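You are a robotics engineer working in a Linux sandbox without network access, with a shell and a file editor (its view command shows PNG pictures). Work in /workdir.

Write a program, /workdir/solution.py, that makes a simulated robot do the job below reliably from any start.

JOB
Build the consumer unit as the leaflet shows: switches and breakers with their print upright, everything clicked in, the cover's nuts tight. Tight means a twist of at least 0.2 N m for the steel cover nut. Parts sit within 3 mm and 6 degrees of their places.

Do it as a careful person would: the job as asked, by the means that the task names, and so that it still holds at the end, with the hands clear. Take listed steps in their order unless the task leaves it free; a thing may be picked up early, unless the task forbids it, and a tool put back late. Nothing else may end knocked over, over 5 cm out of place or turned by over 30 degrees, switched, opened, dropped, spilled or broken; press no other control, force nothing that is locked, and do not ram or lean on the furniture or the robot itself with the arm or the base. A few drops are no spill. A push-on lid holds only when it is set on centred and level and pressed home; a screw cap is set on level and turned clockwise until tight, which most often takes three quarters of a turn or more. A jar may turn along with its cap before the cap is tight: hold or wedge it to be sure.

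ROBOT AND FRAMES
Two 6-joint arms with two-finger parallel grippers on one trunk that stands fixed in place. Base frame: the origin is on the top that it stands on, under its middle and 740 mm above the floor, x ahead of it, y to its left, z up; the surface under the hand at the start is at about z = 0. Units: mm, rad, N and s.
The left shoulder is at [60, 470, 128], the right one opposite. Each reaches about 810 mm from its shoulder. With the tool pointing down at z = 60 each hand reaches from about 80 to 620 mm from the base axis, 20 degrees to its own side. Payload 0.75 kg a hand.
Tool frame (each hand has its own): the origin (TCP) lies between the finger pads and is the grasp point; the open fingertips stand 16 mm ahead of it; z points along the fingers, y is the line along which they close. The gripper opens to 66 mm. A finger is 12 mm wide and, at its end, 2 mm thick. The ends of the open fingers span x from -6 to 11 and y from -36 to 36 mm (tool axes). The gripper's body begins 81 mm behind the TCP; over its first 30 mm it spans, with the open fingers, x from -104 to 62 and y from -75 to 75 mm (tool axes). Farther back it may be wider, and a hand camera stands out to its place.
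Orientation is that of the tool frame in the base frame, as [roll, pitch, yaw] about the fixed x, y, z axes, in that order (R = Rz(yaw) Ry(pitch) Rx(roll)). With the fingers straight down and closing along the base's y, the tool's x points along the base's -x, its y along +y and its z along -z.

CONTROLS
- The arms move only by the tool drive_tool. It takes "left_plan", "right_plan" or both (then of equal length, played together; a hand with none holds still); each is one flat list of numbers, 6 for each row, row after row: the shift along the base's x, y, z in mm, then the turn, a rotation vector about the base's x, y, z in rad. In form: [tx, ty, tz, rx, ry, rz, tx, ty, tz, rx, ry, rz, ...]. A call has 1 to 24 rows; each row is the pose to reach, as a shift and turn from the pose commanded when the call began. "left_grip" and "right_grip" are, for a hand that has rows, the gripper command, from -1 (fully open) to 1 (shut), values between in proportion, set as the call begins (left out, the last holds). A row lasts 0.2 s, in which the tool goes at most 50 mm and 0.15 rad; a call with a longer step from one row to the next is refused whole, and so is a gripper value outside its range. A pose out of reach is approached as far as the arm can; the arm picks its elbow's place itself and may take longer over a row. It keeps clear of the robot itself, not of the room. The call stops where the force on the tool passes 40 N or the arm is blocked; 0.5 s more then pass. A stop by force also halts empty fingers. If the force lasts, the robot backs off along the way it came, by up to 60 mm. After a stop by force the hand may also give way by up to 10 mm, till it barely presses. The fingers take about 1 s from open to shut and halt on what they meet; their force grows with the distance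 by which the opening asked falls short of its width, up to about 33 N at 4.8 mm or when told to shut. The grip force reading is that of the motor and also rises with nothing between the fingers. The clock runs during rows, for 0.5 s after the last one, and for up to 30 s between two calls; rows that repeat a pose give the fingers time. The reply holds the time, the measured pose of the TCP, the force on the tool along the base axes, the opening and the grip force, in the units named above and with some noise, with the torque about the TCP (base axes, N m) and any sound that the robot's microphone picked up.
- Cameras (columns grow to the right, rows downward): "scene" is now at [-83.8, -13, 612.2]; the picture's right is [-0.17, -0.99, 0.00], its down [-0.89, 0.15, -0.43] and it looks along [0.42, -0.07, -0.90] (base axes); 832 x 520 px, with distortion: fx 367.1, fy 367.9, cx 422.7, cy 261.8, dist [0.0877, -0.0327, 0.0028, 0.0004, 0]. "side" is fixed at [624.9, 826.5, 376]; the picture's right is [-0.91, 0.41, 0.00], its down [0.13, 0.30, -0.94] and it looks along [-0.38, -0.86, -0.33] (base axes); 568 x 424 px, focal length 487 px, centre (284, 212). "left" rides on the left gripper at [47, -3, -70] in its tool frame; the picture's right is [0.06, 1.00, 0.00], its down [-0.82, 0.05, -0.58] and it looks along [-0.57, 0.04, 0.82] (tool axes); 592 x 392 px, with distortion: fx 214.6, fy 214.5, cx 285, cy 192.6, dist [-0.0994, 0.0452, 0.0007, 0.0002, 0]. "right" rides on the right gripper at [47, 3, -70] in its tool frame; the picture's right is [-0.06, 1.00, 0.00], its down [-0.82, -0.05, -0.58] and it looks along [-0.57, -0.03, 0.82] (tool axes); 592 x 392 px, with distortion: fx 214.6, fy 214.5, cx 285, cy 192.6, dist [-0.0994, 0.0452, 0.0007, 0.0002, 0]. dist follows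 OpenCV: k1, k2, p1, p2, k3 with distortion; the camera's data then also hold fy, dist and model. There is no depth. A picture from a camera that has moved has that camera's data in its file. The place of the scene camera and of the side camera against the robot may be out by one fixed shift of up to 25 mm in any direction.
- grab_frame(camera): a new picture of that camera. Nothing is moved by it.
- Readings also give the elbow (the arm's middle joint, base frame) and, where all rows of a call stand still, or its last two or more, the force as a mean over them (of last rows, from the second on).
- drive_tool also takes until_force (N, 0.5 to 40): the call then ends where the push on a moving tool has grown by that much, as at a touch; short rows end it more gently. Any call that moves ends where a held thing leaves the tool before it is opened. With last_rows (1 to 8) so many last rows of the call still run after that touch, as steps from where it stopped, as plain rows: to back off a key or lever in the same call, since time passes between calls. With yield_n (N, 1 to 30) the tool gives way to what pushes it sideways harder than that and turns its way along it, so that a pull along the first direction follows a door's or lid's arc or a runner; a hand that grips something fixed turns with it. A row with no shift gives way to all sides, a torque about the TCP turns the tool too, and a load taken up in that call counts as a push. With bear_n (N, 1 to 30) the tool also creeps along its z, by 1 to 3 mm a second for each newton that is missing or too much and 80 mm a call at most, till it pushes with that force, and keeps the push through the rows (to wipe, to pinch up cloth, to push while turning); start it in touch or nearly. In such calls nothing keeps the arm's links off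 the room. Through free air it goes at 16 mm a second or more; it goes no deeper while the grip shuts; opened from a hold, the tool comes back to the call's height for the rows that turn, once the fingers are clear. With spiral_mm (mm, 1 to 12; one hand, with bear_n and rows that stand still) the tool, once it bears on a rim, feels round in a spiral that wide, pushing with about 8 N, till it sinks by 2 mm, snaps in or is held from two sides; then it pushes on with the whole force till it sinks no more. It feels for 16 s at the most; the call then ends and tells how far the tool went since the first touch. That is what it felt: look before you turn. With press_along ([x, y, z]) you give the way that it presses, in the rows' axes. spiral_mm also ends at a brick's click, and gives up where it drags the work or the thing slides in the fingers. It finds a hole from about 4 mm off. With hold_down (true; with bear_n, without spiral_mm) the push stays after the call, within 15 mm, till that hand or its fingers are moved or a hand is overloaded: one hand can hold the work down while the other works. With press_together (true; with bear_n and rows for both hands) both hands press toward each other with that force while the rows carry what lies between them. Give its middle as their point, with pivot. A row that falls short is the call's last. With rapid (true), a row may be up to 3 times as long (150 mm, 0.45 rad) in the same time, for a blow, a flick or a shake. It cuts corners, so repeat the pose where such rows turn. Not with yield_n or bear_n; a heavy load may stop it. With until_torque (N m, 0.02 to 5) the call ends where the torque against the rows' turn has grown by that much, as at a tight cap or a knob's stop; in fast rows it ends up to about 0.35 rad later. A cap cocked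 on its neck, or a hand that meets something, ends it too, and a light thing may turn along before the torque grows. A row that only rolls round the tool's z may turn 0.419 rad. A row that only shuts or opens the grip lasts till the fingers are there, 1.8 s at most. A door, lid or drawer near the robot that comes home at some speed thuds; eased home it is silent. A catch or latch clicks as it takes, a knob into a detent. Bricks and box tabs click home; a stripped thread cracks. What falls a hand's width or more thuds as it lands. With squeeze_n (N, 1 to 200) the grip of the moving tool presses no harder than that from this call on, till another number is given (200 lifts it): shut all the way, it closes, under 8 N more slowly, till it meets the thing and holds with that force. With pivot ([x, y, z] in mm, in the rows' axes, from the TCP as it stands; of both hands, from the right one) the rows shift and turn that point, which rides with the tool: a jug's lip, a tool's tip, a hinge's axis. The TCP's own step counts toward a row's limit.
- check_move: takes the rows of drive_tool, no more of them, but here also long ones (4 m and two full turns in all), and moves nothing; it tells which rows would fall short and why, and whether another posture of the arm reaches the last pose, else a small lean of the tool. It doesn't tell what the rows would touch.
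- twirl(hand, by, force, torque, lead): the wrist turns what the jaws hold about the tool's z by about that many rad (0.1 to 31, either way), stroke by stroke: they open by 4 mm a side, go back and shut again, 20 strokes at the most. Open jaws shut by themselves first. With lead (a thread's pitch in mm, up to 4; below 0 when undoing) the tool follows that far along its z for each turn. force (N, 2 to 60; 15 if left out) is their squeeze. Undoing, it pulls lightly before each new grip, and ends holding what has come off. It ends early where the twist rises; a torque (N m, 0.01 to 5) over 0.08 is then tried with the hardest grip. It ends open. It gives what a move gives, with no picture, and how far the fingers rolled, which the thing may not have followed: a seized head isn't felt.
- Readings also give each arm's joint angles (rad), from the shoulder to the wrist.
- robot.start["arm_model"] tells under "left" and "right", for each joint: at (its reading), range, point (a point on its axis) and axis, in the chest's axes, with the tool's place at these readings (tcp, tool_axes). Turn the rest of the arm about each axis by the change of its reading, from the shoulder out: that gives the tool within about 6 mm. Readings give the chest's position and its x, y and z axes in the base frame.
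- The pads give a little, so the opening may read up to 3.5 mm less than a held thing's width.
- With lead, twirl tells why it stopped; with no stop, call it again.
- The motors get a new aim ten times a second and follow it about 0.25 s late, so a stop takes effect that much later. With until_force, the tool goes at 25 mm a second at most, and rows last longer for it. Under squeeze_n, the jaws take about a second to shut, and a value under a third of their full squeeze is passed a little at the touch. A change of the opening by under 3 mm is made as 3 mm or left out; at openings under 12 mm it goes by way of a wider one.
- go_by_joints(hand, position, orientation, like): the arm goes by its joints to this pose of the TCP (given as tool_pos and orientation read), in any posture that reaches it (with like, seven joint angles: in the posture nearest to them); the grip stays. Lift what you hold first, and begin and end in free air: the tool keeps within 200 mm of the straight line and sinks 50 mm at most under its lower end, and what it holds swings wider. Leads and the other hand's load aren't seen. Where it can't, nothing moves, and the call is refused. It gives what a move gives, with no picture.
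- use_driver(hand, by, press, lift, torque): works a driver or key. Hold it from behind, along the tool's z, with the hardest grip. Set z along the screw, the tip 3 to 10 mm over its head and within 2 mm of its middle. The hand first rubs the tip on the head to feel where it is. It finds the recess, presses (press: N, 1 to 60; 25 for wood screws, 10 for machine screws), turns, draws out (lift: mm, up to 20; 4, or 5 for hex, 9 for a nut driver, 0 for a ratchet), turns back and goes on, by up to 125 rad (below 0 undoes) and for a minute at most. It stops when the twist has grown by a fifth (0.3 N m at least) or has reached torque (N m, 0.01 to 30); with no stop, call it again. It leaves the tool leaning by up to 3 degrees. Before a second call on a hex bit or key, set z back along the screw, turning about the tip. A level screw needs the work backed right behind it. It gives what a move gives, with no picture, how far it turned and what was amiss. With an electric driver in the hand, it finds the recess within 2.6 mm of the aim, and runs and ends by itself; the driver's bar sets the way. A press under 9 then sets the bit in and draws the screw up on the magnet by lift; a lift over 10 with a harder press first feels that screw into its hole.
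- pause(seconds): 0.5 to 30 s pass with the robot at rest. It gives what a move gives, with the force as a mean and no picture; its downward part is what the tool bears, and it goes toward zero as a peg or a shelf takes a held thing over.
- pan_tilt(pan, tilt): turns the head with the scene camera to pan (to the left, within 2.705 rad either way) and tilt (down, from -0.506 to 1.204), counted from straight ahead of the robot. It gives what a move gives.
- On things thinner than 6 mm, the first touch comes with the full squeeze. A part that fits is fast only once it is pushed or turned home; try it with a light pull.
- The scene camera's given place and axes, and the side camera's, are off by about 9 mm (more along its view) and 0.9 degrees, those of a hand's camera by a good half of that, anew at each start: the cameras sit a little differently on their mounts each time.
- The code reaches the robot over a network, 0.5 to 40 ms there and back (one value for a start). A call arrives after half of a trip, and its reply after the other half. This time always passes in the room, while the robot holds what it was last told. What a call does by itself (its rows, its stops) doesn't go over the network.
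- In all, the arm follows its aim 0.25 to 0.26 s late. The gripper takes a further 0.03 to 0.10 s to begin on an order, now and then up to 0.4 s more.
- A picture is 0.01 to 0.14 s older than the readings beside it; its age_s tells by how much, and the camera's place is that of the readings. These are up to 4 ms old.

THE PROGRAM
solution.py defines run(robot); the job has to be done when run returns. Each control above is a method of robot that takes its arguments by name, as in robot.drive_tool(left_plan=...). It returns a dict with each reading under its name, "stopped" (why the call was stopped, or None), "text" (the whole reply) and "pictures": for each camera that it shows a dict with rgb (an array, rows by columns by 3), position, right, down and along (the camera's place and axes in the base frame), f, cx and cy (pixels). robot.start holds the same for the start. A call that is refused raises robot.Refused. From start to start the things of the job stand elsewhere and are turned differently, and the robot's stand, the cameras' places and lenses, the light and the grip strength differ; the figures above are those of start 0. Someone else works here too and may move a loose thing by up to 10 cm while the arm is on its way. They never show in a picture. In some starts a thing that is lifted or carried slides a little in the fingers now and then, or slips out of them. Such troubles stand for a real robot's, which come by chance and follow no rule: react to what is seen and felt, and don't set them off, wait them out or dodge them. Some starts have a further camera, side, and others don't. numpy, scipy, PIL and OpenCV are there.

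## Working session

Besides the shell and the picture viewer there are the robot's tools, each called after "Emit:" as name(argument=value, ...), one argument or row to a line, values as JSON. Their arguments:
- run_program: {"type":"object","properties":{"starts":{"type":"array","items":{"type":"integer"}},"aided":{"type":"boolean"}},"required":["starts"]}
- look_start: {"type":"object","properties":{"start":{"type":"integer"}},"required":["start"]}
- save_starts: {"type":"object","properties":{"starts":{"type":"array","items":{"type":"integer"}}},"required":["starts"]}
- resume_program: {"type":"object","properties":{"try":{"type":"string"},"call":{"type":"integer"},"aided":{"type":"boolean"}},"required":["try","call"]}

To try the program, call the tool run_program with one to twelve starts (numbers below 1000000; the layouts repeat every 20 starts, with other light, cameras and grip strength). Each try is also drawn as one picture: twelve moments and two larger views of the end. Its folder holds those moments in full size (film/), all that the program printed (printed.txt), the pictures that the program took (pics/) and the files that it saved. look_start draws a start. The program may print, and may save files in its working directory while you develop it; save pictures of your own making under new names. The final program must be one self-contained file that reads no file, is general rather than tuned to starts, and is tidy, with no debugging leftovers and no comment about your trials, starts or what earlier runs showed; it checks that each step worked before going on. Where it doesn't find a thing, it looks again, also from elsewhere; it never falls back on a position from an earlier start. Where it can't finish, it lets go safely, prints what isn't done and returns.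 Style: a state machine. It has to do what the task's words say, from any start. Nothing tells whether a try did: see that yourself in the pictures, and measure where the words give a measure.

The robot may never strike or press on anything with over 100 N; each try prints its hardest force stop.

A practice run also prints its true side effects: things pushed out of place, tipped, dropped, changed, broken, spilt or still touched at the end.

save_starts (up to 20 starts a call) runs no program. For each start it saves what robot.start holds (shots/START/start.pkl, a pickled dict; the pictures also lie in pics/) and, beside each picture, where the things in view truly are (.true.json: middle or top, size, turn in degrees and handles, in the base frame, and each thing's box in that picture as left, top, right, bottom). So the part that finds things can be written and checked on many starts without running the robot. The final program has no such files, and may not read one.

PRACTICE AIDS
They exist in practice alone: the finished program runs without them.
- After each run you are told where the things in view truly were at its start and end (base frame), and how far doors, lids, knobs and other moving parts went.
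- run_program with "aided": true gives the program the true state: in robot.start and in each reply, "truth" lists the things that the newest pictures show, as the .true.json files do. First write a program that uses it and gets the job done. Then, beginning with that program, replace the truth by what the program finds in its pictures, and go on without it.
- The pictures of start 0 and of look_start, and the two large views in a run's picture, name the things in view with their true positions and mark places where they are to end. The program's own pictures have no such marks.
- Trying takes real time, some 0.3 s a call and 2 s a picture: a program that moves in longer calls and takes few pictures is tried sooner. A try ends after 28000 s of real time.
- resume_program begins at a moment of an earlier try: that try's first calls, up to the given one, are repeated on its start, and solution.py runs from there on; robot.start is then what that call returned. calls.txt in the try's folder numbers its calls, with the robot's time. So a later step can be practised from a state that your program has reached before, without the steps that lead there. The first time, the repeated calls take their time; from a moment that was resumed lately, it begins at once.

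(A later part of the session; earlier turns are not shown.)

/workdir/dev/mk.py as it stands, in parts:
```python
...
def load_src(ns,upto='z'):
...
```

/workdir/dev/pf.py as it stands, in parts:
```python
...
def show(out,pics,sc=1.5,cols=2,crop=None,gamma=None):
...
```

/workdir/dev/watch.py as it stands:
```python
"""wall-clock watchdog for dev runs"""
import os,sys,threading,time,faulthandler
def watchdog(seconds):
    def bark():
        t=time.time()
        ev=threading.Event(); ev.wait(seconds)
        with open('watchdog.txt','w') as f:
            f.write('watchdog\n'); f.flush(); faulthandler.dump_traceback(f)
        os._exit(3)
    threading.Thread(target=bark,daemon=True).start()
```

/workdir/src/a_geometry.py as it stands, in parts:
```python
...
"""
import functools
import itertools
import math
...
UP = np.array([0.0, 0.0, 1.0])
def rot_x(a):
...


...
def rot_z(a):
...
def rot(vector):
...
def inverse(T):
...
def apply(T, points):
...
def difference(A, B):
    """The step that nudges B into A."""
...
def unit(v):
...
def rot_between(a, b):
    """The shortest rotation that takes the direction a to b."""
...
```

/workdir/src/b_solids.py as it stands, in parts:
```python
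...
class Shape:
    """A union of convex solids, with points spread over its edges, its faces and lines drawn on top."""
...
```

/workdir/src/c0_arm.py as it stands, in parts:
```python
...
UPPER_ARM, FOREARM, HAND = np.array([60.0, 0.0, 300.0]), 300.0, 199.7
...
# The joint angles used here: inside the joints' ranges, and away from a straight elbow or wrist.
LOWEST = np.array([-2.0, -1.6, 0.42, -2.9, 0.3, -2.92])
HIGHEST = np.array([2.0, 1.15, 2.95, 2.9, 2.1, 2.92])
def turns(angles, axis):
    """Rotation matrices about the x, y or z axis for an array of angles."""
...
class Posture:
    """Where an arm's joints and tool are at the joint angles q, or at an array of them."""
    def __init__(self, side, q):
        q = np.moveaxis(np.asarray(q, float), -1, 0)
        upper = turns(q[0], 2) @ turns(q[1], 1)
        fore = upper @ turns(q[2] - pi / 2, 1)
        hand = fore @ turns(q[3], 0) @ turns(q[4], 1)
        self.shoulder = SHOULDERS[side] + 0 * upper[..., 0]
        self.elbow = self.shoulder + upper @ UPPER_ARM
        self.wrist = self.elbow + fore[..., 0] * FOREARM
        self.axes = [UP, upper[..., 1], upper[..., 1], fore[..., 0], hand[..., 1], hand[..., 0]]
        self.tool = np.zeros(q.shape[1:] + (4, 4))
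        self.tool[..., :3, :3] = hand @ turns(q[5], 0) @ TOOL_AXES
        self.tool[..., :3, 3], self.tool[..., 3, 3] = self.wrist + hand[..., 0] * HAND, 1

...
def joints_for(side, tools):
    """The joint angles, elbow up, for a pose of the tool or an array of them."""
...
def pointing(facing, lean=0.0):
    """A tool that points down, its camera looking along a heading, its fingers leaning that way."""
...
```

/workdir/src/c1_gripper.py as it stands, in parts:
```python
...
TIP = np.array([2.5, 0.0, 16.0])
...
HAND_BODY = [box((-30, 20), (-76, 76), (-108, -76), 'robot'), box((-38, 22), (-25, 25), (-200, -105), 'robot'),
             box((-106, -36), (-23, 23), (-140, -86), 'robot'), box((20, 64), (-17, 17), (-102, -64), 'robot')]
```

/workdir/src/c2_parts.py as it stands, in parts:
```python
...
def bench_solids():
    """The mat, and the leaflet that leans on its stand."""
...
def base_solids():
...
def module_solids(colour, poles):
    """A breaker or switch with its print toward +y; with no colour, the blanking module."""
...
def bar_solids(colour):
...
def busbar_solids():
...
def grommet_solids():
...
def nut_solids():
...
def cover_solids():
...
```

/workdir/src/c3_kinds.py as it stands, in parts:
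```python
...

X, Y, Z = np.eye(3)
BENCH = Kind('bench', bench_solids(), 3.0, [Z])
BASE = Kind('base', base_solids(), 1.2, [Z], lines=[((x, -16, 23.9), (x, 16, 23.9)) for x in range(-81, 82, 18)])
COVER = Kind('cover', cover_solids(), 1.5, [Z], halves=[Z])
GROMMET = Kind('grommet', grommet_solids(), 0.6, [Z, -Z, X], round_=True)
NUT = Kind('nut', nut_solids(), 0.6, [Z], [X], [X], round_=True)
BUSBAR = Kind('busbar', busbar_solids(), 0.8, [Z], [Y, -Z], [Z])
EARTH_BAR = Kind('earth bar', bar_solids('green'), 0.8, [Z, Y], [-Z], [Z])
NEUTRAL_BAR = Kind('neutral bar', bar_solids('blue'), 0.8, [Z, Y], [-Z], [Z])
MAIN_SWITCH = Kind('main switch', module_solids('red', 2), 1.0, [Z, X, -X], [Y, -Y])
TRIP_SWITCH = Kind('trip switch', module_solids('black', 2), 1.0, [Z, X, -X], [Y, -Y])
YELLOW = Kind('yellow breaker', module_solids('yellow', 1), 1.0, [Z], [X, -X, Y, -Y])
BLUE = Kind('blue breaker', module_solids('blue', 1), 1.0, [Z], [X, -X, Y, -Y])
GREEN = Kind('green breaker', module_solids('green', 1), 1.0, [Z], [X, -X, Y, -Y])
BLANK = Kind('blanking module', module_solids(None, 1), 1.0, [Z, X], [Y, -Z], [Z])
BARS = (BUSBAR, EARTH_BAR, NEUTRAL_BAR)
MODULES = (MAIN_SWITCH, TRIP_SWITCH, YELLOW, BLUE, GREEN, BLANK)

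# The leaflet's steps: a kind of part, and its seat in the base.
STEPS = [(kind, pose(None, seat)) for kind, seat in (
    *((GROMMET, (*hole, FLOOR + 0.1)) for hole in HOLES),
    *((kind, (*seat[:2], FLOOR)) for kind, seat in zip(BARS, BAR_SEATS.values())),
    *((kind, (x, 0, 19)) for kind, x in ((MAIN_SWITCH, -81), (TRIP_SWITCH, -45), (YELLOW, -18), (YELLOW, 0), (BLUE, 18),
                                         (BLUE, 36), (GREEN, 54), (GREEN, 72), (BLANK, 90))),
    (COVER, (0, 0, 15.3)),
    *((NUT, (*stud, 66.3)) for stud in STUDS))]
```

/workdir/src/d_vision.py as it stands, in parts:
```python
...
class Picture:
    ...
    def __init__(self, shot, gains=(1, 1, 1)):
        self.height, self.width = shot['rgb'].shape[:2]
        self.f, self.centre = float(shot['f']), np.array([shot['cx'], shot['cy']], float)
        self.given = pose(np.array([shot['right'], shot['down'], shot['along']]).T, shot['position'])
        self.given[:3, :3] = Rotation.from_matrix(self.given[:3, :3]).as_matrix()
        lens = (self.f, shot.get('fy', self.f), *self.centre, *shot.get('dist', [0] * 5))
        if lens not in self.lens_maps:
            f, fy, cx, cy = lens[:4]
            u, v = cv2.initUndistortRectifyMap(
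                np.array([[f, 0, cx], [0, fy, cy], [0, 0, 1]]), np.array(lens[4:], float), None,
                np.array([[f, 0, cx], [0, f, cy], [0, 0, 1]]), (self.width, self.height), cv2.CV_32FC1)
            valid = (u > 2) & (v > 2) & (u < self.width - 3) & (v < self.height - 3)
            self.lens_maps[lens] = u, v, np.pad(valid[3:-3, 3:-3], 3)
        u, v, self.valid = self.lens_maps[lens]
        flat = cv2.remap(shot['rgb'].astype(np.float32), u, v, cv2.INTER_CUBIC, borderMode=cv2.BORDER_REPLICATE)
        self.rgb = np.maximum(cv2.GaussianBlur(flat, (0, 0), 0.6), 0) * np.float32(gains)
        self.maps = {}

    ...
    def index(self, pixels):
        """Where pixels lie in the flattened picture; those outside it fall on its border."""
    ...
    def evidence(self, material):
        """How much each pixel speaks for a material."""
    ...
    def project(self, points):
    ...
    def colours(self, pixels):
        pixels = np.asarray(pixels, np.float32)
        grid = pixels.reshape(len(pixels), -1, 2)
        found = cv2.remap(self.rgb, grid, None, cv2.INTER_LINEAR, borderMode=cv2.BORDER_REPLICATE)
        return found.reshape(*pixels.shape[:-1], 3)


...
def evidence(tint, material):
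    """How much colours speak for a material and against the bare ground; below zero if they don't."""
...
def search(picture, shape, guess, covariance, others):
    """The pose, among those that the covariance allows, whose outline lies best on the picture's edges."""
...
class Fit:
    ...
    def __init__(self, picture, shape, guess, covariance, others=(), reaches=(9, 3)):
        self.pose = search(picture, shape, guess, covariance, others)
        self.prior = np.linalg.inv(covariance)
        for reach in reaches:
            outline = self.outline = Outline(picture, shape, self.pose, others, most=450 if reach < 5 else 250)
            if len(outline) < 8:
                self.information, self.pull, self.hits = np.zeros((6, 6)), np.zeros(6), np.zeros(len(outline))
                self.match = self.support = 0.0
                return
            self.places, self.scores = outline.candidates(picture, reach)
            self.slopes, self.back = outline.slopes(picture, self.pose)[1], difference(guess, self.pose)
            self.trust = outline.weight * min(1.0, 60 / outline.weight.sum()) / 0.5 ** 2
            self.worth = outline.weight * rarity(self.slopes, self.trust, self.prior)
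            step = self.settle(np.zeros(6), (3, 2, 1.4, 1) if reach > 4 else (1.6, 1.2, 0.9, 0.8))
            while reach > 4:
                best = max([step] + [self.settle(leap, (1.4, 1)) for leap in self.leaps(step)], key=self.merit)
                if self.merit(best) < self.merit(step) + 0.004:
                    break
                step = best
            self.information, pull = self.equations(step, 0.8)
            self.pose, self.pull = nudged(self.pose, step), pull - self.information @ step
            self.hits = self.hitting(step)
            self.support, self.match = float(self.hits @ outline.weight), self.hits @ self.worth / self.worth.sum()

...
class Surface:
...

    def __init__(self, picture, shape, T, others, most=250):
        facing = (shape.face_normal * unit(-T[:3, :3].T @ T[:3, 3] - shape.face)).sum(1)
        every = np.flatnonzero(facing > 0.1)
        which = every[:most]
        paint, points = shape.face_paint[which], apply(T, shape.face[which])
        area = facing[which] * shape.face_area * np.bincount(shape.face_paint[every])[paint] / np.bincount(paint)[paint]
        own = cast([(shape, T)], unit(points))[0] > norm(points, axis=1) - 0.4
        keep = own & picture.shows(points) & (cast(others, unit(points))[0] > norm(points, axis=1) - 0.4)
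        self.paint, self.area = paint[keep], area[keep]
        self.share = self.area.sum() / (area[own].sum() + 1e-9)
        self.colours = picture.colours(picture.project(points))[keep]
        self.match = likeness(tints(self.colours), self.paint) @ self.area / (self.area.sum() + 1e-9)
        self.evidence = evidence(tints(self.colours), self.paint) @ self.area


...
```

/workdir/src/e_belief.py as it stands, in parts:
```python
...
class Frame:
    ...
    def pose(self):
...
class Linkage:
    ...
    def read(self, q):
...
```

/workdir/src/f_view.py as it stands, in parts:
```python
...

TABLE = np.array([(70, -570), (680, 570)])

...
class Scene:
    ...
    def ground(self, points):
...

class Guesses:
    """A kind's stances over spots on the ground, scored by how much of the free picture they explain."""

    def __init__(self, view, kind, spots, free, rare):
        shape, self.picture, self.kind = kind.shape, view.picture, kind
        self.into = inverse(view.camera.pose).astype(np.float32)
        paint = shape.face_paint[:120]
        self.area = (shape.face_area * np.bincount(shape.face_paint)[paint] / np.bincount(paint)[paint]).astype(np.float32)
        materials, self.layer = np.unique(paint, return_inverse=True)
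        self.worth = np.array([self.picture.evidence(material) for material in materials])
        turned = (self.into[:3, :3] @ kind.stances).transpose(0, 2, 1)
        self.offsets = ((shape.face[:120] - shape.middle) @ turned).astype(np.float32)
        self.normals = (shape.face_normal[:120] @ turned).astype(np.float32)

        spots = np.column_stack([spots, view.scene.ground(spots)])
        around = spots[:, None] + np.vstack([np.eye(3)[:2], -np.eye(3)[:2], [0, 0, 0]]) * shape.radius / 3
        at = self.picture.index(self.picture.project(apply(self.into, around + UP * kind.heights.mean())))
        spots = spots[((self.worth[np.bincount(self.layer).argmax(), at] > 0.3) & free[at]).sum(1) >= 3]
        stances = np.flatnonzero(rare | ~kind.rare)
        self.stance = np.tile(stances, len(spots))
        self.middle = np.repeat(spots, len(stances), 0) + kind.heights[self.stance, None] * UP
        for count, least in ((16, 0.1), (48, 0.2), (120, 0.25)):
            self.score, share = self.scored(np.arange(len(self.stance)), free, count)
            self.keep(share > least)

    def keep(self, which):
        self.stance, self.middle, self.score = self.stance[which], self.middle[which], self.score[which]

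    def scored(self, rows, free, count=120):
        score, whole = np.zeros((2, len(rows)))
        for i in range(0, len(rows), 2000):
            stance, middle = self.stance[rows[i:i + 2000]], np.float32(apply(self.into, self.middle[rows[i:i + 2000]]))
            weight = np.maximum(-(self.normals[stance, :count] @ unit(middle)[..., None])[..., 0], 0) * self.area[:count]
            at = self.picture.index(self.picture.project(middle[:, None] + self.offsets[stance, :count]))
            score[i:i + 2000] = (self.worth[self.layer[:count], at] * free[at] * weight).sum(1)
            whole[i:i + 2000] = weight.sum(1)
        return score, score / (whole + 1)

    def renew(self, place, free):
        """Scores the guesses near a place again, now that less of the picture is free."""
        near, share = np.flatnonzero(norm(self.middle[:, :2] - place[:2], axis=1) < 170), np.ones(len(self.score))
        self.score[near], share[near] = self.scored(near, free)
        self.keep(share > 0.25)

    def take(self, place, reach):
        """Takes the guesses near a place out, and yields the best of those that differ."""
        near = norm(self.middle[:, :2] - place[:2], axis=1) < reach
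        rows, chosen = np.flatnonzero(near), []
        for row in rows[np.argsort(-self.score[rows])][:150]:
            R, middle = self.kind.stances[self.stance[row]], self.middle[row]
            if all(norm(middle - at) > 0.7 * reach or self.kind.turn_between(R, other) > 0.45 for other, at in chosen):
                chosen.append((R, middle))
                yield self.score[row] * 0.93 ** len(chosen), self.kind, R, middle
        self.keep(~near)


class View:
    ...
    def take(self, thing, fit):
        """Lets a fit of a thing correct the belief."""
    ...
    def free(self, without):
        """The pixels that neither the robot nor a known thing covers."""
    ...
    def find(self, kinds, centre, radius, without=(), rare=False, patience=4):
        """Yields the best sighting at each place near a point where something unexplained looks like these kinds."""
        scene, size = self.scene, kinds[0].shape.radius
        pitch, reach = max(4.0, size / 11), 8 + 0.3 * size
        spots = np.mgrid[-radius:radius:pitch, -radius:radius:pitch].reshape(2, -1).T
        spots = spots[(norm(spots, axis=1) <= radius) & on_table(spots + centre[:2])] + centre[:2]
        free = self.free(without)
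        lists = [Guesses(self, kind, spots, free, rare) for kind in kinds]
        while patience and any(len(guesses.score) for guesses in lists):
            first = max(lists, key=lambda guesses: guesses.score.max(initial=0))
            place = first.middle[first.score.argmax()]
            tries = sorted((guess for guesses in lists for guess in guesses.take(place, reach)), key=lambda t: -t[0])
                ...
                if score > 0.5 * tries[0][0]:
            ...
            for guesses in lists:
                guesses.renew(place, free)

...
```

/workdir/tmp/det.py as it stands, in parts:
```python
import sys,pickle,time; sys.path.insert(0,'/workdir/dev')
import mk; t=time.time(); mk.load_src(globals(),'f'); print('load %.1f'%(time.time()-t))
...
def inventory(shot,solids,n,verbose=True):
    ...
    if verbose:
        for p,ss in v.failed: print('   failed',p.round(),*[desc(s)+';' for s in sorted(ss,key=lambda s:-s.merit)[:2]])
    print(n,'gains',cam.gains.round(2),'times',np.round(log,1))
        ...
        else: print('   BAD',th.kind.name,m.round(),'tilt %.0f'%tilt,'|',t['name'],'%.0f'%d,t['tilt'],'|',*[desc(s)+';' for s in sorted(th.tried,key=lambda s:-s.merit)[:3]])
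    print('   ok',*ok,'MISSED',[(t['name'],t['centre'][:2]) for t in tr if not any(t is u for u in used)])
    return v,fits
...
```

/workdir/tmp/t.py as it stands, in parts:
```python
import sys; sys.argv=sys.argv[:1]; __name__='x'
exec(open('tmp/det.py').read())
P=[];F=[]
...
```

```bash
cd /workdir; export OMP_NUM_THREADS=1 OPENBLAS_NUM_THREADS=1; python3 - <<'E'
s=open('src/f_view.py').read()
a=s.index("class Guesses"); b=s.index("    def take(self, place, reach)")
s=s[:a]+'''class Guesses:
    """A kind's stances over spots on the ground, scored by how much of the free picture they explain."""

    def __init__(self, view, kind, spots, pitch, free, rare):
        shape, picture = kind.shape, view.picture
        self.picture, self.kind, self.into = picture, kind, inverse(view.camera.pose)
        turned = (self.into[:3, :3] @ kind.stances).transpose(0, 2, 1)
        paint, edges = shape.face_paint[:80], np.flatnonzero(shape.sharp & ~shape.drawn)
        self.area = np.float32(shape.face_area * np.bincount(shape.face_paint)[paint] / np.bincount(paint)[paint])
        materials, self.layer = np.unique(paint, return_inverse=True)
        self.worth = np.array([picture.evidence(material) for material in materials])
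        self.face, self.normal = (np.float32(v[:80] @ turned) for v in (shape.face - shape.middle, shape.face_normal))
        self.length = norm(shape.run[edges], axis=1).sum() / 110
        edges = edges[np.argsort(shape.edge_lot[edges])[:110]]
        self.edge, self.run, self.left, self.right = (np.float32(v[edges] @ turned) for v in (
            shape.edge - shape.middle, unit(shape.run), shape.left, shape.right))

        spots = np.column_stack([spots, view.scene.ground(spots)])
        around = spots[:, None] + np.vstack([np.eye(3)[:2], -np.eye(3)[:2], [0, 0, 0]]) * shape.radius / 3
        around = apply(self.into, around + UP * kind.heights.mean())
        at = picture.index(picture.project(around))
        likely = ((self.worth[np.bincount(self.layer).argmax(), at] > 0.3) & free[at]).sum(1) >= 3
        distance = np.median(norm(around[likely], axis=2)) if likely.any() else 1000
        self.edges = picture.edges(int(np.clip(0.8 * pitch * picture.f / distance, 2, 12)))
        stances = np.flatnonzero(rare | ~kind.rare)
        self.stance = np.tile(stances, likely.sum())
        self.middle = np.repeat(spots[likely], len(stances), 0) + kind.heights[self.stance, None] * UP
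        self.score = np.zeros(len(self.stance))
        for count, least in ((16, 0.1), (48, 0.3)):
            self.keep(self.by_colour(np.arange(len(self.score)), free, count)[1] > least)
        self.rescore(np.arange(len(self.score)), free)

    def keep(self, which):
        self.stance, self.middle, self.score = self.stance[which], self.middle[which], self.score[which]

    def batches(self, rows):
        for i in range(0, len(rows), 1000):
            middle = np.float32(apply(self.into, self.middle[rows[i:i + 1000]]))
            yield slice(i, i + 1000), self.stance[rows[i:i + 1000]], middle[:, None], -unit(middle)[..., None]

    def by_colour(self, rows, free, count=80):
        """The evidence of the faces, and that for each square mm of them."""
        score, whole = np.zeros((2, len(rows)))
        for part, stance, middle, sight in self.batches(rows):
            area = np.maximum((self.normal[stance, :count] @ sight)[..., 0], 0) * self.area[:count]
            at = self.picture.index(self.picture.project(middle + self.face[stance, :count]))
            score[part], whole[part] = (self.worth[self.layer[:count], at] * free[at] * area).sum(1), area.sum(1)
        return score, score / (whole + 1)

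    def by_edges(self, rows, free):
        """The share of the edges that show."""
        share = np.zeros(len(rows))
        for part, stance, middle, sight in self.batches(rows):
            left, right = ((normal[stance] @ sight)[..., 0] > 0 for normal in (self.left, self.right))
            points, run = middle + self.edge[stance], self.run[stance]
            u, v = (run[..., i] - run[..., 2] * points[..., i] / np.maximum(points[..., 2], 1) for i in (0, 1))
            at = self.picture.index(self.picture.project(points))
            weight, edges = ((left != right) + np.float32(0.3) * (left & right)) * np.hypot(u, v), self.edges[at]
            hits = np.maximum((edges[..., 0] * (v * v - u * u) - edges[..., 1] * 2 * u * v) / (u * u + v * v + 1e-6), 0)
            share[part] = (np.where(free[at], hits, 0.25) * weight).sum(1) / (weight.sum(1) + 1e-6)
        return share

    def rescore(self, rows, free):
        colour, density = self.by_colour(rows, free)
        self.score[rows] = 0
        rows, colour = rows[density > 0.3], colour[density > 0.3]
        self.score[rows] = colour * np.maximum(self.by_edges(rows, free) - 0.15, 0) ** 1.5
        self.keep(self.score > 0)

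'''+s[b:]
s=s.replace("lists = [Guesses(self, kind, spots, free, rare)","lists = [Guesses(self, kind, spots, pitch, free, rare)")
s=s.replace("guesses.renew(place, free)","guesses.rescore(np.flatnonzero(norm(guesses.middle - place, axis=1) < 170), free)")
s=s.replace("        self.length = norm(shape.run[edges], axis=1).sum() / 110\n","")
s=s.replace("TABLE = np.array([(70, -570), (680, 570)])","TABLE = np.array([(70, -540), (670, 540)])")
open('src/f_view.py','w').write(s)
s=open('src/d_vision.py').read()
s=s.replace("self.f, self.centre = float(shot['f']), np.array([shot['cx'], shot['cy']], float)","self.f, self.centre = float(shot['f']), np.float32([shot['cx'], shot['cy']])")
open('src/d_vision.py','w').write(s)
s=open('tmp/det.py').read()
s=s.replace("MISSED',[(t['name'],t['centre'][:2]) for","MISSED',[t['name'] for").replace("for p,ss in v.failed: print","for p,ss in v.failed[:int(os.environ.get('V',0))]: print").replace("import sys,pickle,time;","import sys,os,pickle,time;")
open('tmp/det.py','w').write(s)
E
V=4 timeout 550 python3 tmp/det.py 005_start0 005_start2 005_start11 005_start13
```

```text
load 1.5
   failed [ 668. -288.   27.] trip- 111/1972 m0.33 c0.88; main- 129/1870 m0.35 c0.86;
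   failed [668. 415.  37.] yell^ 47/980 m0.46 c0.81; main^ 58/-2223 m0.29 c0.55;
   failed [663. 468.  37.] main^ 83/-2858 m0.28 c0.54; main^ 48/-2896 m0.30 c0.52;
   failed [ 631. -330.   42.] blan^ 60/903 m0.39 c0.73;
0 gains [0.95 1.   1.03] times [0.4 0.1 4.7 0.1 0.1 0.1 0.2]
   BAD main switch [533. 281.  27.] tilt 90 | black trip switch 2 90.0 | main- 546/5972 m0.90 c0.97; trip- 547/5947 m0.89 c0.97; main- 406/5882 m0.89 c0.97;
   BAD blanking module [ 679. -369.    8.] tilt 105 | grey blanking module 295 90.0 | blan- 201/596 m0.61 c0.63; blan- 276/400 m0.59 c0.61;
   BAD grommet [435. 288.  23.] tilt 90 | cable grommet 3 0.0 | grom- 153/875 m0.80 c0.83; gromv 92/870 m0.83 c0.83; grom- 104/863 m0.82 c0.83;
   ok 0.91 0.97 0.96 0.96 0.96 0.97 0.96 0.95 0.96 0.96 0.94 0.91 0.79 N0.92 N0.88 N0.98 MISSED ['black trip switch', 'cable grommet', 'cable grommet']
   failed [645. 388.  14.] grom- 79/389 m0.78 c0.57;
   failed [73. 16. 14.] grom- 76/579 m0.46 c0.96; grom- 46/-343 m0.40 c0.46;
   failed [73.  0. 14.] grom- 40/-286 m0.45 c0.48;
2 gains [0.92 1.   1.07] times [0.6 0.1 6.2 0.2 0.1 0.1 0.4]
   BAD busbar [ 231. -141.   15.] tilt 18 | orange busbar 9 0.0 | busb^ 578/2613 m0.85 c0.88; busb- 293/396 m0.82 c0.66;
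   BAD neutral bar [203. 295.  -5.] tilt 125 | blue neutral bar 20 104.0 | neut- 563/2765 m0.74 c0.85;
   BAD grommet [287. 337.  23.] tilt 90 | cable grommet 4 0.0 | grom- 127/1010 m0.84 c0.88; grom- 81/997 m0.82 c0.88; gromv 160/962 m0.83 c0.85;
   BAD grommet [359. 166.  23.] tilt 90 | blue breaker 31 0.0 | grom- 17/210 m0.63 c0.61;
   ok 0.91 0.90 0.91 0.96 0.91 0.83 0.95 0.94 0.94 0.95 0.95 0.76 N0.91 N0.92 MISSED ['blue neutral bar', 'cable grommet', 'cable grommet', 'orange busbar']
   failed [256. 537.  33.] blan^ 1/1170 m0.26 c0.96;
11 gains [0.94 1.   1.08] times [0.4 0.1 3.9 0.1 0.1 0.1 0.3]
   BAD main switch [504. 334.  26.] tilt 91 | black trip switch 2 90.0 | main- 522/5930 m0.95 c0.97; main- 574/5908 m0.96 c0.97; trip- 627/5879 m0.94 c0.97;
   BAD grommet [250. 349.  19.] tilt 173 | cable grommet 1 0.0 | gromv 157/939 m0.86 c0.80; grom- 208/924 m0.84 c0.82; grom- 106/825 m0.82 c0.80;
   BAD grommet [191. 277.  14.] tilt 90 | cable grommet 2 24.0 | grom- 194/852 m0.78 c0.81; grom- 119/835 m0.80 c0.81; gromv 143/809 m0.86 c0.75;
   ok 0.91 0.98 0.81 0.95 0.96 0.96 0.96 0.96 0.95 0.95 0.92 0.90 0.72 N0.97 N0.96 MISSED ['black trip switch', 'cable grommet', 'cable grommet']
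13 gains [0.92 1.   1.04] times [0.5 0.3 3.2 0.1 0.1 0.1 0.3]
   BAD main switch [530. 370.  20.] tilt 92 | red main switch 8 91.0 | main- 326/6497 m0.93 c0.89; main- 477/6098 m0.84 c0.90; trip- 346/3471 m0.75 c0.77;
   BAD neutral bar [207. -46.   6.] tilt 100 | blue neutral bar 9 97.0 | neut- 252/2639 m0.75 c0.80; neut- 446/2563 m0.79 c0.80;
   BAD grommet [194.  12.  13.] tilt 19 | cable grommet 2 52.0 | grom^ 117/908 m0.86 c0.81; gromv 164/846 m0.78 c0.76; nut^ 92/773 m0.94 c0.88;
   BAD grommet [499. 104.  23.] tilt 90 | cable grommet 3 0.0 | grom- 126/1047 m0.89 c0.86; grom- 96/955 m0.80 c0.87; grom^ 79/934 m0.83 c0.86;
   ok 0.91 0.98 0.90 0.97 0.96 0.96 0.96 0.97 0.94 0.85 0.81 0.79 N0.86 N1.00 MISSED ['blue neutral bar', 'cable grommet', 'cable grommet', 'red main switch']
```

```bash
cd /workdir
cat > solution.py <<'E'
import sys; sys.path.insert(0,'/workdir/dev')
import watch; watch.watchdog(500)
import mk; mk.load_src(globals(),'c')
def run(robot):
    out=open('out.txt','w')
    def P(*a): print(*a,file=out,flush=True)
    P({k:v for k,v in robot.start['arm_model']['left'].items()} if isinstance(robot.start['arm_model']['left'],dict) else robot.start['arm_model']['left'])
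    def go(h,q):
        T=Posture(h,q).tool; s=1 if h=='left' else -1; like=np.insert(np.array(q)*[-s,1,1,-s,1,-s],2,0)
        return robot.go_by_joints(hand=h,position=T[:3,3].tolist(),orientation=Rotation.from_matrix(T[:3,:3]).as_euler('xyz').tolist(),like=like.tolist()),T
    for h,s in (('right',-1),('left',1)):
        r,C=go(h,joints_for(h,pose(pointing(0),(300,470*s,230)))); P(r['t'])
    h='left'
    for q2 in (.8,.7,.65,.6,.5,.4,.3):
        T=Posture(h,np.array([0,.3,q2,0,1.4,0])).tool
        P(q2,robot.check_move(left_plan=difference(T,C).tolist())['text'][:300])
    def rows(qs,**kw):
        nonlocal C
        Ts=[Posture(h,q).tool for q in qs]; r=robot.drive_tool(left_plan=[float(x) for T in Ts for x in difference(T,C)],**kw); C=Ts[-1]; return r
    q0=joints_for(h,C); q1=np.array([0,.3,.8,0,1.4,0])
    r=rows(np.linspace(q0,q1,13)[1:]); P(r['t'],r['left_joint angles'])
    for q2 in (.7,.6,.5,.4,.3):
        q0=q1; q1=np.array([0,.3+(.8-q2)/2,q2,0,1.4,0]); r=rows(np.linspace(q0,q1,4)[1:]); P(q1,r['t'],r['left_joint angles'],r['stopped'],r['text'][:200].replace('\n','|') if 'reach' in r['text'] else '')
    for q in ([0,0,1.2,2.8,1.4,2.8],[0,0,1.2,-2.8,.3,-2.8],[0,0,1.2,0,2.1,0]):
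        try: r,C=go(h,np.array(q)); P(q,r['t'],r['left_joint angles'])
        except robot.Refused as e: P(q,'refused',e)
    r,C=go(h,joints_for(h,pose(pointing(-1.5),(120,250,45)))); P(r['t'],r['left_tool_pos'])
    r=robot.drive_tool(left_plan=[0,0,-20,0,0,0,0,0,-40,0,0,0,0,0,-50,0,0,0],until_force=8); P(r['text'])
    r=robot.drive_tool(left_plan=[0,0,0,0,0,0]*2); P(r['t'],r['left_tool_pos'],r['left_force'])
    r=robot.drive_tool(left_plan=[0,0,0,0,0,0]*8,bear_n=15); P(r['text'])
    r=robot.drive_tool(left_plan=[0,0,0,0,0,0]*2); P(r['t'],r['left_tool_pos'],r['left_force'])
    r=robot.drive_tool(left_plan=[0,0,40,0,0,0]*2); P(r['t'],r['left_tool_pos'],r['left_force'])
    r=robot.twirl(hand='left',by=3,lead=1,torque=.3); P(r['text'])
    r=robot.drive_tool(left_plan=[0,0,0,0,0,0]*2); P(r['t'],r['left_tool_pos'],r['left_orientation'])
    for g in (0.,.3,-1): r=robot.drive_tool(left_plan=[0,0,0,0,0,0],left_grip=g); P(g,r['t'],r['left_gripper_width'],r['left_grasp_force'])
E
```

```text
(no output)
```

Emit:
run_program(
  starts=[0],
  aided=true,
)

```text
start 0: the program ran to its end; ended at 40 s after 29 calls; force stops 1, the hardest at 40 N; side effects: none; picture: runs/010_start0/film.png
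truly, at the start (base frame, mm): consumer unit base middle [367.0, -35.0, 52.0], turned -89.0 degrees; orange busbar middle [154.0, -149.0, 13.0], turned -99.0 degrees; white front cover middle [353.0, -360.0, 43.0], turned 1.0 degrees; cable grommet middle [493.0, 415.0, 14.0], turned -176.0 degrees; cable grommet middle [436.0, 289.0, 20.0], turned 113.0 degrees; blue neutral bar middle [175.0, 149.0, 15.0], turned -49.0 degrees; green earth bar middle [174.0, 14.0, 15.0], turned 79.0 degrees; red main switch middle [435.0, 341.0, 46.0], turned -89.0 degrees; black trip switch middle [531.0, 280.0, 27.0], turned 68.0 degrees; yellow breaker middle [312.0, 254.0, 46.0], turned -89.0 degrees; yellow breaker middle [314.0, 154.0, 46.0], turned -89.0 degrees; blue breaker middle [310.0, 354.0, 46.0], turned -89.0 degrees; blue breaker middle [313.0, 204.0, 46.0], turned -89.0 degrees; green breaker middle [311.0, 304.0, 46.0], turned -89.0 degrees; green breaker middle [438.0, 211.0, 46.0], turned -89.0 degrees; grey blanking module middle [420.0, -227.0, 18.0], turned -128.0 degrees
truly, at the end (base frame, mm): consumer unit base middle [367.0, -35.0, 52.0], turned -89.0 degrees; orange busbar middle [154.0, -149.0, 13.0], turned -99.0 degrees; white front cover middle [353.0, -360.0, 43.0], turned 1.0 degrees; cable grommet middle [493.0, 415.0, 14.0], turned -176.0 degrees; cable grommet middle [436.0, 289.0, 20.0], turned 113.0 degrees; blue neutral bar middle [175.0, 149.0, 15.0], turned -49.0 degrees; green earth bar middle [174.0, 14.0, 15.0], turned 79.0 degrees; red main switch middle [435.0, 341.0, 46.0], turned -89.0 degrees; black trip switch middle [531.0, 280.0, 27.0], turned 68.0 degrees; yellow breaker middle [312.0, 254.0, 46.0], turned -89.0 degrees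; yellow breaker middle [314.0, 154.0, 46.0], turned -89.0 degrees; blue breaker middle [310.0, 354.0, 46.0], turned -89.0 degrees; blue breaker middle [313.0, 204.0, 46.0], turned -89.0 degrees; green breaker middle [311.0, 304.0, 46.0], turned -89.0 degrees; green breaker middle [438.0, 211.0, 46.0], turned -89.0 degrees; grey blanking module middle [420.0, -227.0, 18.0], turned -127.0 degrees
```

```bash
cd /workdir; cat runs/010_start0/out.txt | cut -c1-1200 | grep -v '^right_\|^chest\|^head\|elbow:'; awk '/grommet/{print $(NF-2)}' tmp/truth.txt | sort -n | uniq -c | tr '\n' ';'
```

```text
{'at': [0.68155, 0.02356, 0.0, 1.49383, 0.0, 1.64497, 0.67823], 'range': [[-3.05433, 3.05433], [-1.81514, 1.22173], [0.0, 0.0], [0.03491, 3.10669], [-3.05433, 3.05433], [-1.8326, 2.19911], [-3.05433, 3.05433]], 'point': [[60.0, 470.0, -48.0], [60.0, 470.0, 0.0], [60.0, 470.0, 0.0], [111.7, 428.0, 298.5], [266.8, 302.2, 309.2], [344.4, 239.3, 314.6], [342.7, 240.7, 209.8]], 'axis': [[0.0, 0.0, -1.0], [0.63, 0.7766, 0.0], [0.0, 0.0, 0.0], [0.63, 0.7766, 0.0], [-0.7755, 0.6291, -0.0534], [0.63, 0.7766, 0.0], [0.0162, -0.0131, 0.9998]], 'slides': [False, False, False, False, False, False, False], 'tcp': [341.2, 241.9, 114.9], 'tool_axes': [[-0.9999, 0.0024, 0.0154], [0.0026, 0.9999, 0.0131], [-0.0154, 0.0131, -0.9998]]}
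2.6
4.1
0.8 every row is in reach
0.7 every row is in reach
0.65 every row is in reach
0.6 every row is in reach
0.5 every row is in reach
0.4 every row is in reach
0.3 every row is in reach
7.2 [0.003, 0.304, 0.0, 0.826, 0.002, 1.401, 0.002]
[0.   0.35 0.7  0.   1.4  0.  ] 8.5 [0.003, 0.361, 0.0, 0.71, 0.0, 1.407, 0.0] None 
[0.  0.4 0.6 0.  1.4 0. ] 9.6 [0.003, 0.407, 0.0, 0.625, 0.002, 1.401, 0.0] None 
[0.   0.45 0.5  0.   1.4  0.  ] 10.8 [0.003, 0.456, 0.0, 0.525, 0.003, 1.403, 0.0] None 
[0.  0.5 0.4 0.  1.4 0. ] 11.9 [0.003, 0.508, 0.0, 0.424, 0.005, 1.405, 0.0] None 
[0.   0.55 0.3  0.   1.4  0.  ] 13.0 [0.003, 0.562, 0.0, 0.319, 0.005, 1.407, 0.0] None 
[0, 0, 1.2, 2.8, 1.4, 2.8] 14.1 [0.003, 0.583, 0.0, 0.318, -0.031, 1.428, -0.035]
[0, 0, 1.2, -2.8, 0.3, -2.8] 18.0 [0.0, 0.026, 0.0, 1.199, 2.806, 0.295, 2.793]
[0, 0, 1.2, 0, 2.1, 0] 21.9 [0.0, 0.023, 0.0, 1.203, 0.002, 2.094, 0.002]
24.0 [121.1, 250.9, 42.2]
t: 25.9
left_tool_pos: [120.7, 251.0, 24.0]
left_orientation: [3.14, -0.002, 1.647]
left_force: [0.1, -1.8, 0.9]
left_ft_torque: [-0.08, -0.15, 0.08]
left_gripper_width: 66.0
left_grasp_force: 0.1
left_joint angles: [1.302, -0.152, 0.0, 2.499, -0.003, 0.798, -0.19]
left joints allow a turn about the tool's z of: [2.793, -3.142]
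stops so far: 1, the hardest at 40 N
stopped in row 2 (left hand): the force on the tool changed by as much as was asked; the commanded pose now lies on the row's line, as far along as the tool got
26.8 [119.9, 253.2, 23.8] [-0.2, -0.1, -1.3]
t: 29.0
left_tool_pos: [120.2, 252.8, 23.5]
left_orientation: [3.141, -0.009, 1.651]
left_force: [-2.3, 6.6, 18.5]
left_mean force: [-2.27, 5.75, 18.22]
left_ft_torque: [0.34, -0.44, 0.25]
left_gripper_width: 65.7
left_grasp_force: 0.1
left_joint angles: [1.302, -0.152, 0.0, 2.499, -0.003, 0.805, -0.187]
left joints allow a turn about the tool's z of: [2.793, -3.142]
stops so far: 1, the hardest at 40 N
29.9 [120.2, 252.8, 23.4] [-1.5, 6.8, 20.2]
30.8 [118.8, 256.5, 53.7] [-1.3, 0.3, -5.0]
t: 35.9
left_tool_pos: [118.2, 254.4, 56.0]
left_orientation: [-3.133, -0.021, 1.637]
left_force: [-1.7, -0.2, -2.4]
left_mean force: [-1.3, 0.11, -2.27]
left_ft_torque: [-0.09, 0.0, 0.1]
left_gripper_width: 0.0
left_grasp_force: 14.1
left_joint angles: [1.304, -0.243, 0.0, 2.447, 0.005, 0.958, -0.204]
stops so far: 1, the hardest at 40 N
fingers rolled: 0.0
strokes: 0
stopped: the jaws are shut, and hold nothing
36.8 [118.3, 254.4, 56.1] [-3.133, -0.021, 1.637]
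0.0 38.0 33.0 0.1
0.3 38.9 23.0 0.1
-1 40.2 66.0 0.1
     30 0;      1 24;      1 48;      1 50;      1 52;      5 90;      1 180;
```

```bash
cd /workdir
python3 - <<'E'
s=open('src/c0_arm.py').read()
s=s.replace("LOWEST = np.array([-2.0, -1.6, 0.42, -2.9, 0.3, -2.92])","LOWEST = np.array([-2.0, -1.6, 0.52, -2.9, 0.3, -2.92])")
s=s.replace("""        self.axes = [UP,""","""        self.forearm = fore
        self.axes = [UP,""")
open('src/c0_arm.py','w').write(s)

s=open('src/c1_gripper.py').read()
s+='''HAND_SHAPE = Shape(HAND_BODY, pitch=10)
FOREARM_SHAPE = Shape([box((-40, FOREARM + 35), (-42, 42), (-32, 32), 'robot')], pitch=20)


@functools.lru_cache(maxsize=None)
def hand_beads(opening):
    """Spheres, as rows of x, y, z and radius, that stand for the hand when it must keep clear of things."""
    beads = []
    for back, side in itertools.product((0, 5, 11, 18, 26, 35, 45, 56, 68), (-1, 1)):
        r = 0.07 * back
        across = np.linspace(max(-2.6 - 0.36 * back, -27) + r, 7.6 + 0.19 * back + 9 * (back > 55) - r, 3)
        outward = (min(0.1 * back, 5.3) + r, min(1 + 0.42 * back, 26.5) - r)
        beads += [(x, side * (opening / 2 + y), TIP[2] - back, r) for x in across for y in outward]
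    for corners, _ in HAND_BODY:
        counts = np.round(np.ptp(corners, axis=0) / 24).astype(int)
        cell = np.ptp(corners, axis=0) / counts
        beads += [(*(corners.min(0) + cell * (np.array(i) + 0.5)), norm(cell) / 2) for i in np.ndindex(*counts)]
    return np.array(beads)
'''
open('src/c1_gripper.py','w').write(s)

open('src/c3_kinds.py','w').write('''

X, Y, Z = np.eye(3)
Grip = collections.namedtuple('Grip', 'tool width seating')


def grips(point, closing, outward, leans, width, seats=False, rise=0, tip=TIP):
    """Grips with the fingertips at a point, the hand leaning about the line that it closes along."""
    found = []
    for lean, flip in itertools.product(leans, SIDES):
        z, y = -rot(closing * radians(lean)) @ outward, flip * closing
        R = np.column_stack([np.cross(y, z), y, z])
        at = point + outward * rise * abs(math.sin(radians(lean)))
        found.append(Grip(pose(R, at - R @ tip), width, (lean / 30) ** 2 if seats and abs(lean) <= 45 else np.inf))
    return found


def module_grips(poles):
    """Across the nose, which seats it; across its height and across its width, to move it."""
    found = grips((0, 0, 50.5), Y, Z, range(-90, 91, 15), 44.8, True, 7)
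    for x, y in itertools.product(SIDES, SIDES):
        found += grips((0, 31 * y, 22), Z, x * X, (-30, 0, 30), 44)
    for lean in range(0, 360, 45):
        outward = rot_x(radians(lean)) @ Z
        found += grips(np.array([0, 0, 28]) + 11 * outward, X, outward, [0], 18 * poles - 0.7)
    return found


def bar_grips(height, hold):
    """Across the middle, which seats it; across one end, to hand it over."""
    return grips((0, 0, hold), Y, Z, range(-45, 46, 15), 12, True, 1.5) \\
        + grips((29, 0, 7), Y, Z, range(30, 181, 30), 12) \\
        + grips((28, 0, height / 2), Z, X, (-90, -75, -60, -45, 45, 60, 75, 90), height)


class Kind:
    """What the parts of one sort share: their shape, how they lie, and how they are held.

    ups and rare_ups are the directions that point up as they lie. same lists the turns that leave
    them the same. entry is the height over the seat at which they first meet what guides them in.
    """

    def __init__(self, name, shape, ups, rare_ups=(), halves=(), round_=False, grips=(), entry=0):
        self.name, self.shape, self.round, self.grips, self.entry = name, shape, round_, grips, entry
        self.halves = [np.eye(3)] + [rot(axis * pi) for axis in halves]
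        self.same = np.array([pose(R, shape.middle - R @ shape.middle) for half in self.halves
                              for R in turns(np.arange(24 if round_ else 1) * pi / 12, 2) @ half])
        self.blocks = np.array([(c.min(0), c.max(0)) for c, _ in shape.solids if np.ptp(c, axis=0).min() > 1.5])
        self.beads = np.pad(thinned(shape.edge[shape.sharp], 2 + shape.radius / 12), ((0, 0), (0, 1)))
        stances = []
        for i, up in enumerate([*ups, *rare_ups]):
            rest = rot_between(up, UP) if up[2] >= 0 else rot_x(pi)
            period = next(n for n in (1, 15, 30) if self.turn_between(rot_z(n * pi / 15) @ rest, rest) < 0.01)
            stances += [(rot_z(n * pi / 15) @ rest, i >= len(ups)) for n in range(period)]
        self.stances, self.rare = map(np.array, zip(*stances))
        self.heights = self.stances[:, 2] @ shape.middle - (self.stances[:, 2] @ shape.hull.T).min(1)

    def turn_between(self, A, B):
        """The least turn that makes two orientations look the same."""
        if self.round:
            return min(math.acos(np.clip(A[:, 2] @ B @ half[:, 2], -1, 1)) for half in self.halves)
        return min(math.acos(np.clip((np.sum(A * (B @ half)) - 1) / 2, -1, 1)) for half in self.halves)

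    def resting(self, R, middle, ground):
        """The pose with this orientation that has its middle over a point and touches the ground."""
        return pose(R, (*(middle[:2] - (R @ self.shape.middle)[:2]), ground - (self.shape.hull @ R[2]).min()))


def module(name, colour, poles):
    lying = [X, -X]
    return Kind(name, Shape(module_solids(colour, poles), 1.0), [Z] + lying * (poles - 1),
                lying * (2 - poles) + [Y, -Y], grips=module_grips(poles), entry=5)


def terminal_bar(name, colour):
    return Kind(name, Shape(bar_solids(colour), 0.8), [Z, Y], [-Z], [Z], grips=bar_grips(25, 9), entry=7.3)


BENCH = Kind('bench', Shape(bench_solids(), 3.0), [Z])
BASE = Kind('base', Shape(base_solids(), lines=[((x, -16, 23.9), (x, 16, 23.9)) for x in range(-81, 82, 18)]), [Z])
COVER = Kind('cover', Shape(cover_solids(), 1.5), [Z], halves=[Z], entry=29,
             grips=grips((0, -52, 56), Y, Z, range(-45, 46, 15), 12, True, 4))
GROMMET = Kind('grommet', Shape(grommet_solids(), 0.6), [Z, X], [-Z, unit(X + Z)], round_=True, entry=6,
               grips=grips((0, 0, 11), Y, Z, range(0, 181, 15), 28, True, 1))
NUT = Kind('nut', Shape(nut_solids(), 0.6), [Z], [X], [X], True, entry=18.7,
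           grips=grips((0, 0, 5), Y, Z, [0], 26.2, True, tip=TIP * Z) + grips((0, 0, 6), Y, Z, range(15, 91, 15), 26.2))
BUSBAR = Kind('busbar', Shape(busbar_solids(), 0.8), [Z], [Y, -Z], [Z], grips=bar_grips(14, 6), entry=7.3)
EARTH_BAR, NEUTRAL_BAR = terminal_bar('earth bar', 'green'), terminal_bar('neutral bar', 'blue')
MAIN_SWITCH, TRIP_SWITCH = module('main switch', 'red', 2), module('trip switch', 'black', 2)
YELLOW, BLUE, GREEN = (module(f'{colour} breaker', colour, 1) for colour in ('yellow', 'blue', 'green'))
BLANK = Kind('blanking module', Shape(module_solids(None, 1), 1.0), [Z, X], [Y, -Z], [Z],
             grips=module_grips(1), entry=21)
BARS = (BUSBAR, EARTH_BAR, NEUTRAL_BAR)
MODULES = (MAIN_SWITCH, TRIP_SWITCH, YELLOW, BLUE, GREEN, BLANK)
# Kinds that are searched for together, and those that differ by the colour of their levers alone.
FAMILIES = ((BASE,), (COVER,), MODULES, (BUSBAR,), (EARTH_BAR,), (NEUTRAL_BAR,), (GROMMET, NUT))
TWINS = {kind: twins for twins in (MODULES[:2], MODULES[2:5]) for kind in twins}

# The leaflet's steps: a kind of part, and its seat in the base.
STEPS = [(kind, pose(None, seat)) for kind, seat in (
    *((GROMMET, (*hole, FLOOR + 0.1)) for hole in HOLES),
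    *((kind, (*seat[:2], FLOOR)) for kind, seat in zip(BARS, BAR_SEATS.values())),
    *((kind, (x, 0, 19)) for kind, x in ((MAIN_SWITCH, -81), (TRIP_SWITCH, -45), (YELLOW, -18), (YELLOW, 0), (BLUE, 18),
                                         (BLUE, 36), (GREEN, 54), (GREEN, 72), (BLANK, 90))),
    (COVER, (0, 0, 15.3)),
    *((NUT, (*stud, 66.3)) for stud in STUDS))]
''')

s=open('src/a_geometry.py').read()
s=s.replace("import functools\n","import collections\nimport functools\n")
s+='''

def thinned(points, pitch):
    """One of the points from each cube of that size."""
    return points[np.unique(np.round(points / pitch), axis=0, return_index=True)[1]]
'''
open('src/a_geometry.py','w').write(s)

s=open('src/d_vision.py').read()
s=s.replace("""    def __init__(self, picture, shape, T, others, most=250):
        facing = (shape.face_normal * unit(-T[:3, :3].T @ T[:3, 3] - shape.face)).sum(1)
        every = np.flatnonzero(facing > 0.1)
        which = every[:most]
""","""    def __init__(self, picture, shape, T, others, lowest=-np.inf):
        facing = (shape.face_normal * unit(-T[:3, :3].T @ T[:3, 3] - shape.face)).sum(1)
        every = np.flatnonzero((facing > 0.1) & (shape.face[:, 2] > lowest))
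        which = every[:250]
""")
s=s.replace("""        pixels = np.asarray(pixels, np.float32)
        grid""","""        pixels = np.asarray(pixels, np.float32)
        if not len(pixels):
            return np.zeros((*pixels.shape[:-1], 3))
        grid""")
s=s.replace("""        self.pose = search(picture, shape, guess, covariance, others)
""","""        self.shape, self.pose = shape, search(picture, shape, guess, covariance, others)
""")
open('src/d_vision.py','w').write(s)
E
sed -n '/^class View/,$p' src/f_view.py | head -50
```

```text
class View:
    """One picture, with the robot blanked out, and what it tells about the scene."""

    def __init__(self, scene, camera, shot, robot_solids):
        self.scene, self.camera, self.picture = scene, camera, Picture(shot, camera.gains)
        self.failed = []
        for solids, margin in robot_solids:
            self.picture.blank_out(self.picture.covered([apply(inverse(camera.pose), c) for c in solids], margin))

    def placed(self, without=()):
        into = inverse(self.camera.pose)
        return [(thing.kind.shape, into @ thing.pose) for thing in self.scene.things
                if thing not in without and thing.kind is not BENCH]

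    def slopes(self, frame, point):
        return (frame.slopes(point) if frame else 0) - self.camera.slopes(point)

    def doubt(self, frame, point):
        slopes = self.slopes(frame, point)
        return slopes @ self.scene.belief.covariance @ slopes.T

    def sight(self, thing):
        return Sighting(self, thing.kind, thing.pose, self.doubt(thing, thing.pose[:3, 3]), self.placed([thing]))

    def take(self, thing, fit):
        """Lets a fit of a thing correct the belief."""
        eye, distance = self.camera.pose, norm(fit.pose[:3, 3])
        floor = spread(0.1 + 0.0006 * distance, 0.1 + 5 / thing.kind.shape.radius)
        floor[:3, :3] += np.outer(fit.pose[:3, 3], fit.pose[:3, 3]) * (0.002 + 0.1 / thing.kind.shape.radius) ** 2
        softer = np.linalg.inv(np.eye(6) + fit.information @ floor)
        pull = fit.pull + fit.information @ difference(fit.pose, inverse(eye) @ thing.pose)
        slopes = lever(np.zeros(3), eye[:3, :3].T) @ self.slopes(thing, thing.pose[:3, 3])
        self.scene.belief.update(slopes, softer @ fit.information, softer @ pull)

    def track(self, thing):
        """Corrects the belief by a thing where it is expected, and tells whether it showed there."""
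        sighting = self.sight(thing)
        if sighting.good:
            self.take(thing, sighting.fit)
        return sighting.good

    def on_ground(self, pixels):
        """Where the rays through pixels meet the table; far off for those that don't."""
        rays, eye = self.picture.rays(pixels) @ self.camera.pose[:3, :3].T, self.camera.pose[:3, 3]
        return eye[:2] + rays[..., :2] * eye[2] / np.maximum(-rays[..., 2:], 1e-3)

    def over_table(self):
        """Every third pixel of those that show the table or what lies on it."""
        pixels = np.mgrid[:self.picture.width:3, :self.picture.height:3].reshape(2, -1).T
        return pixels[on_table(self.on_ground(pixels)) & self.picture.usable(pixels)]
```

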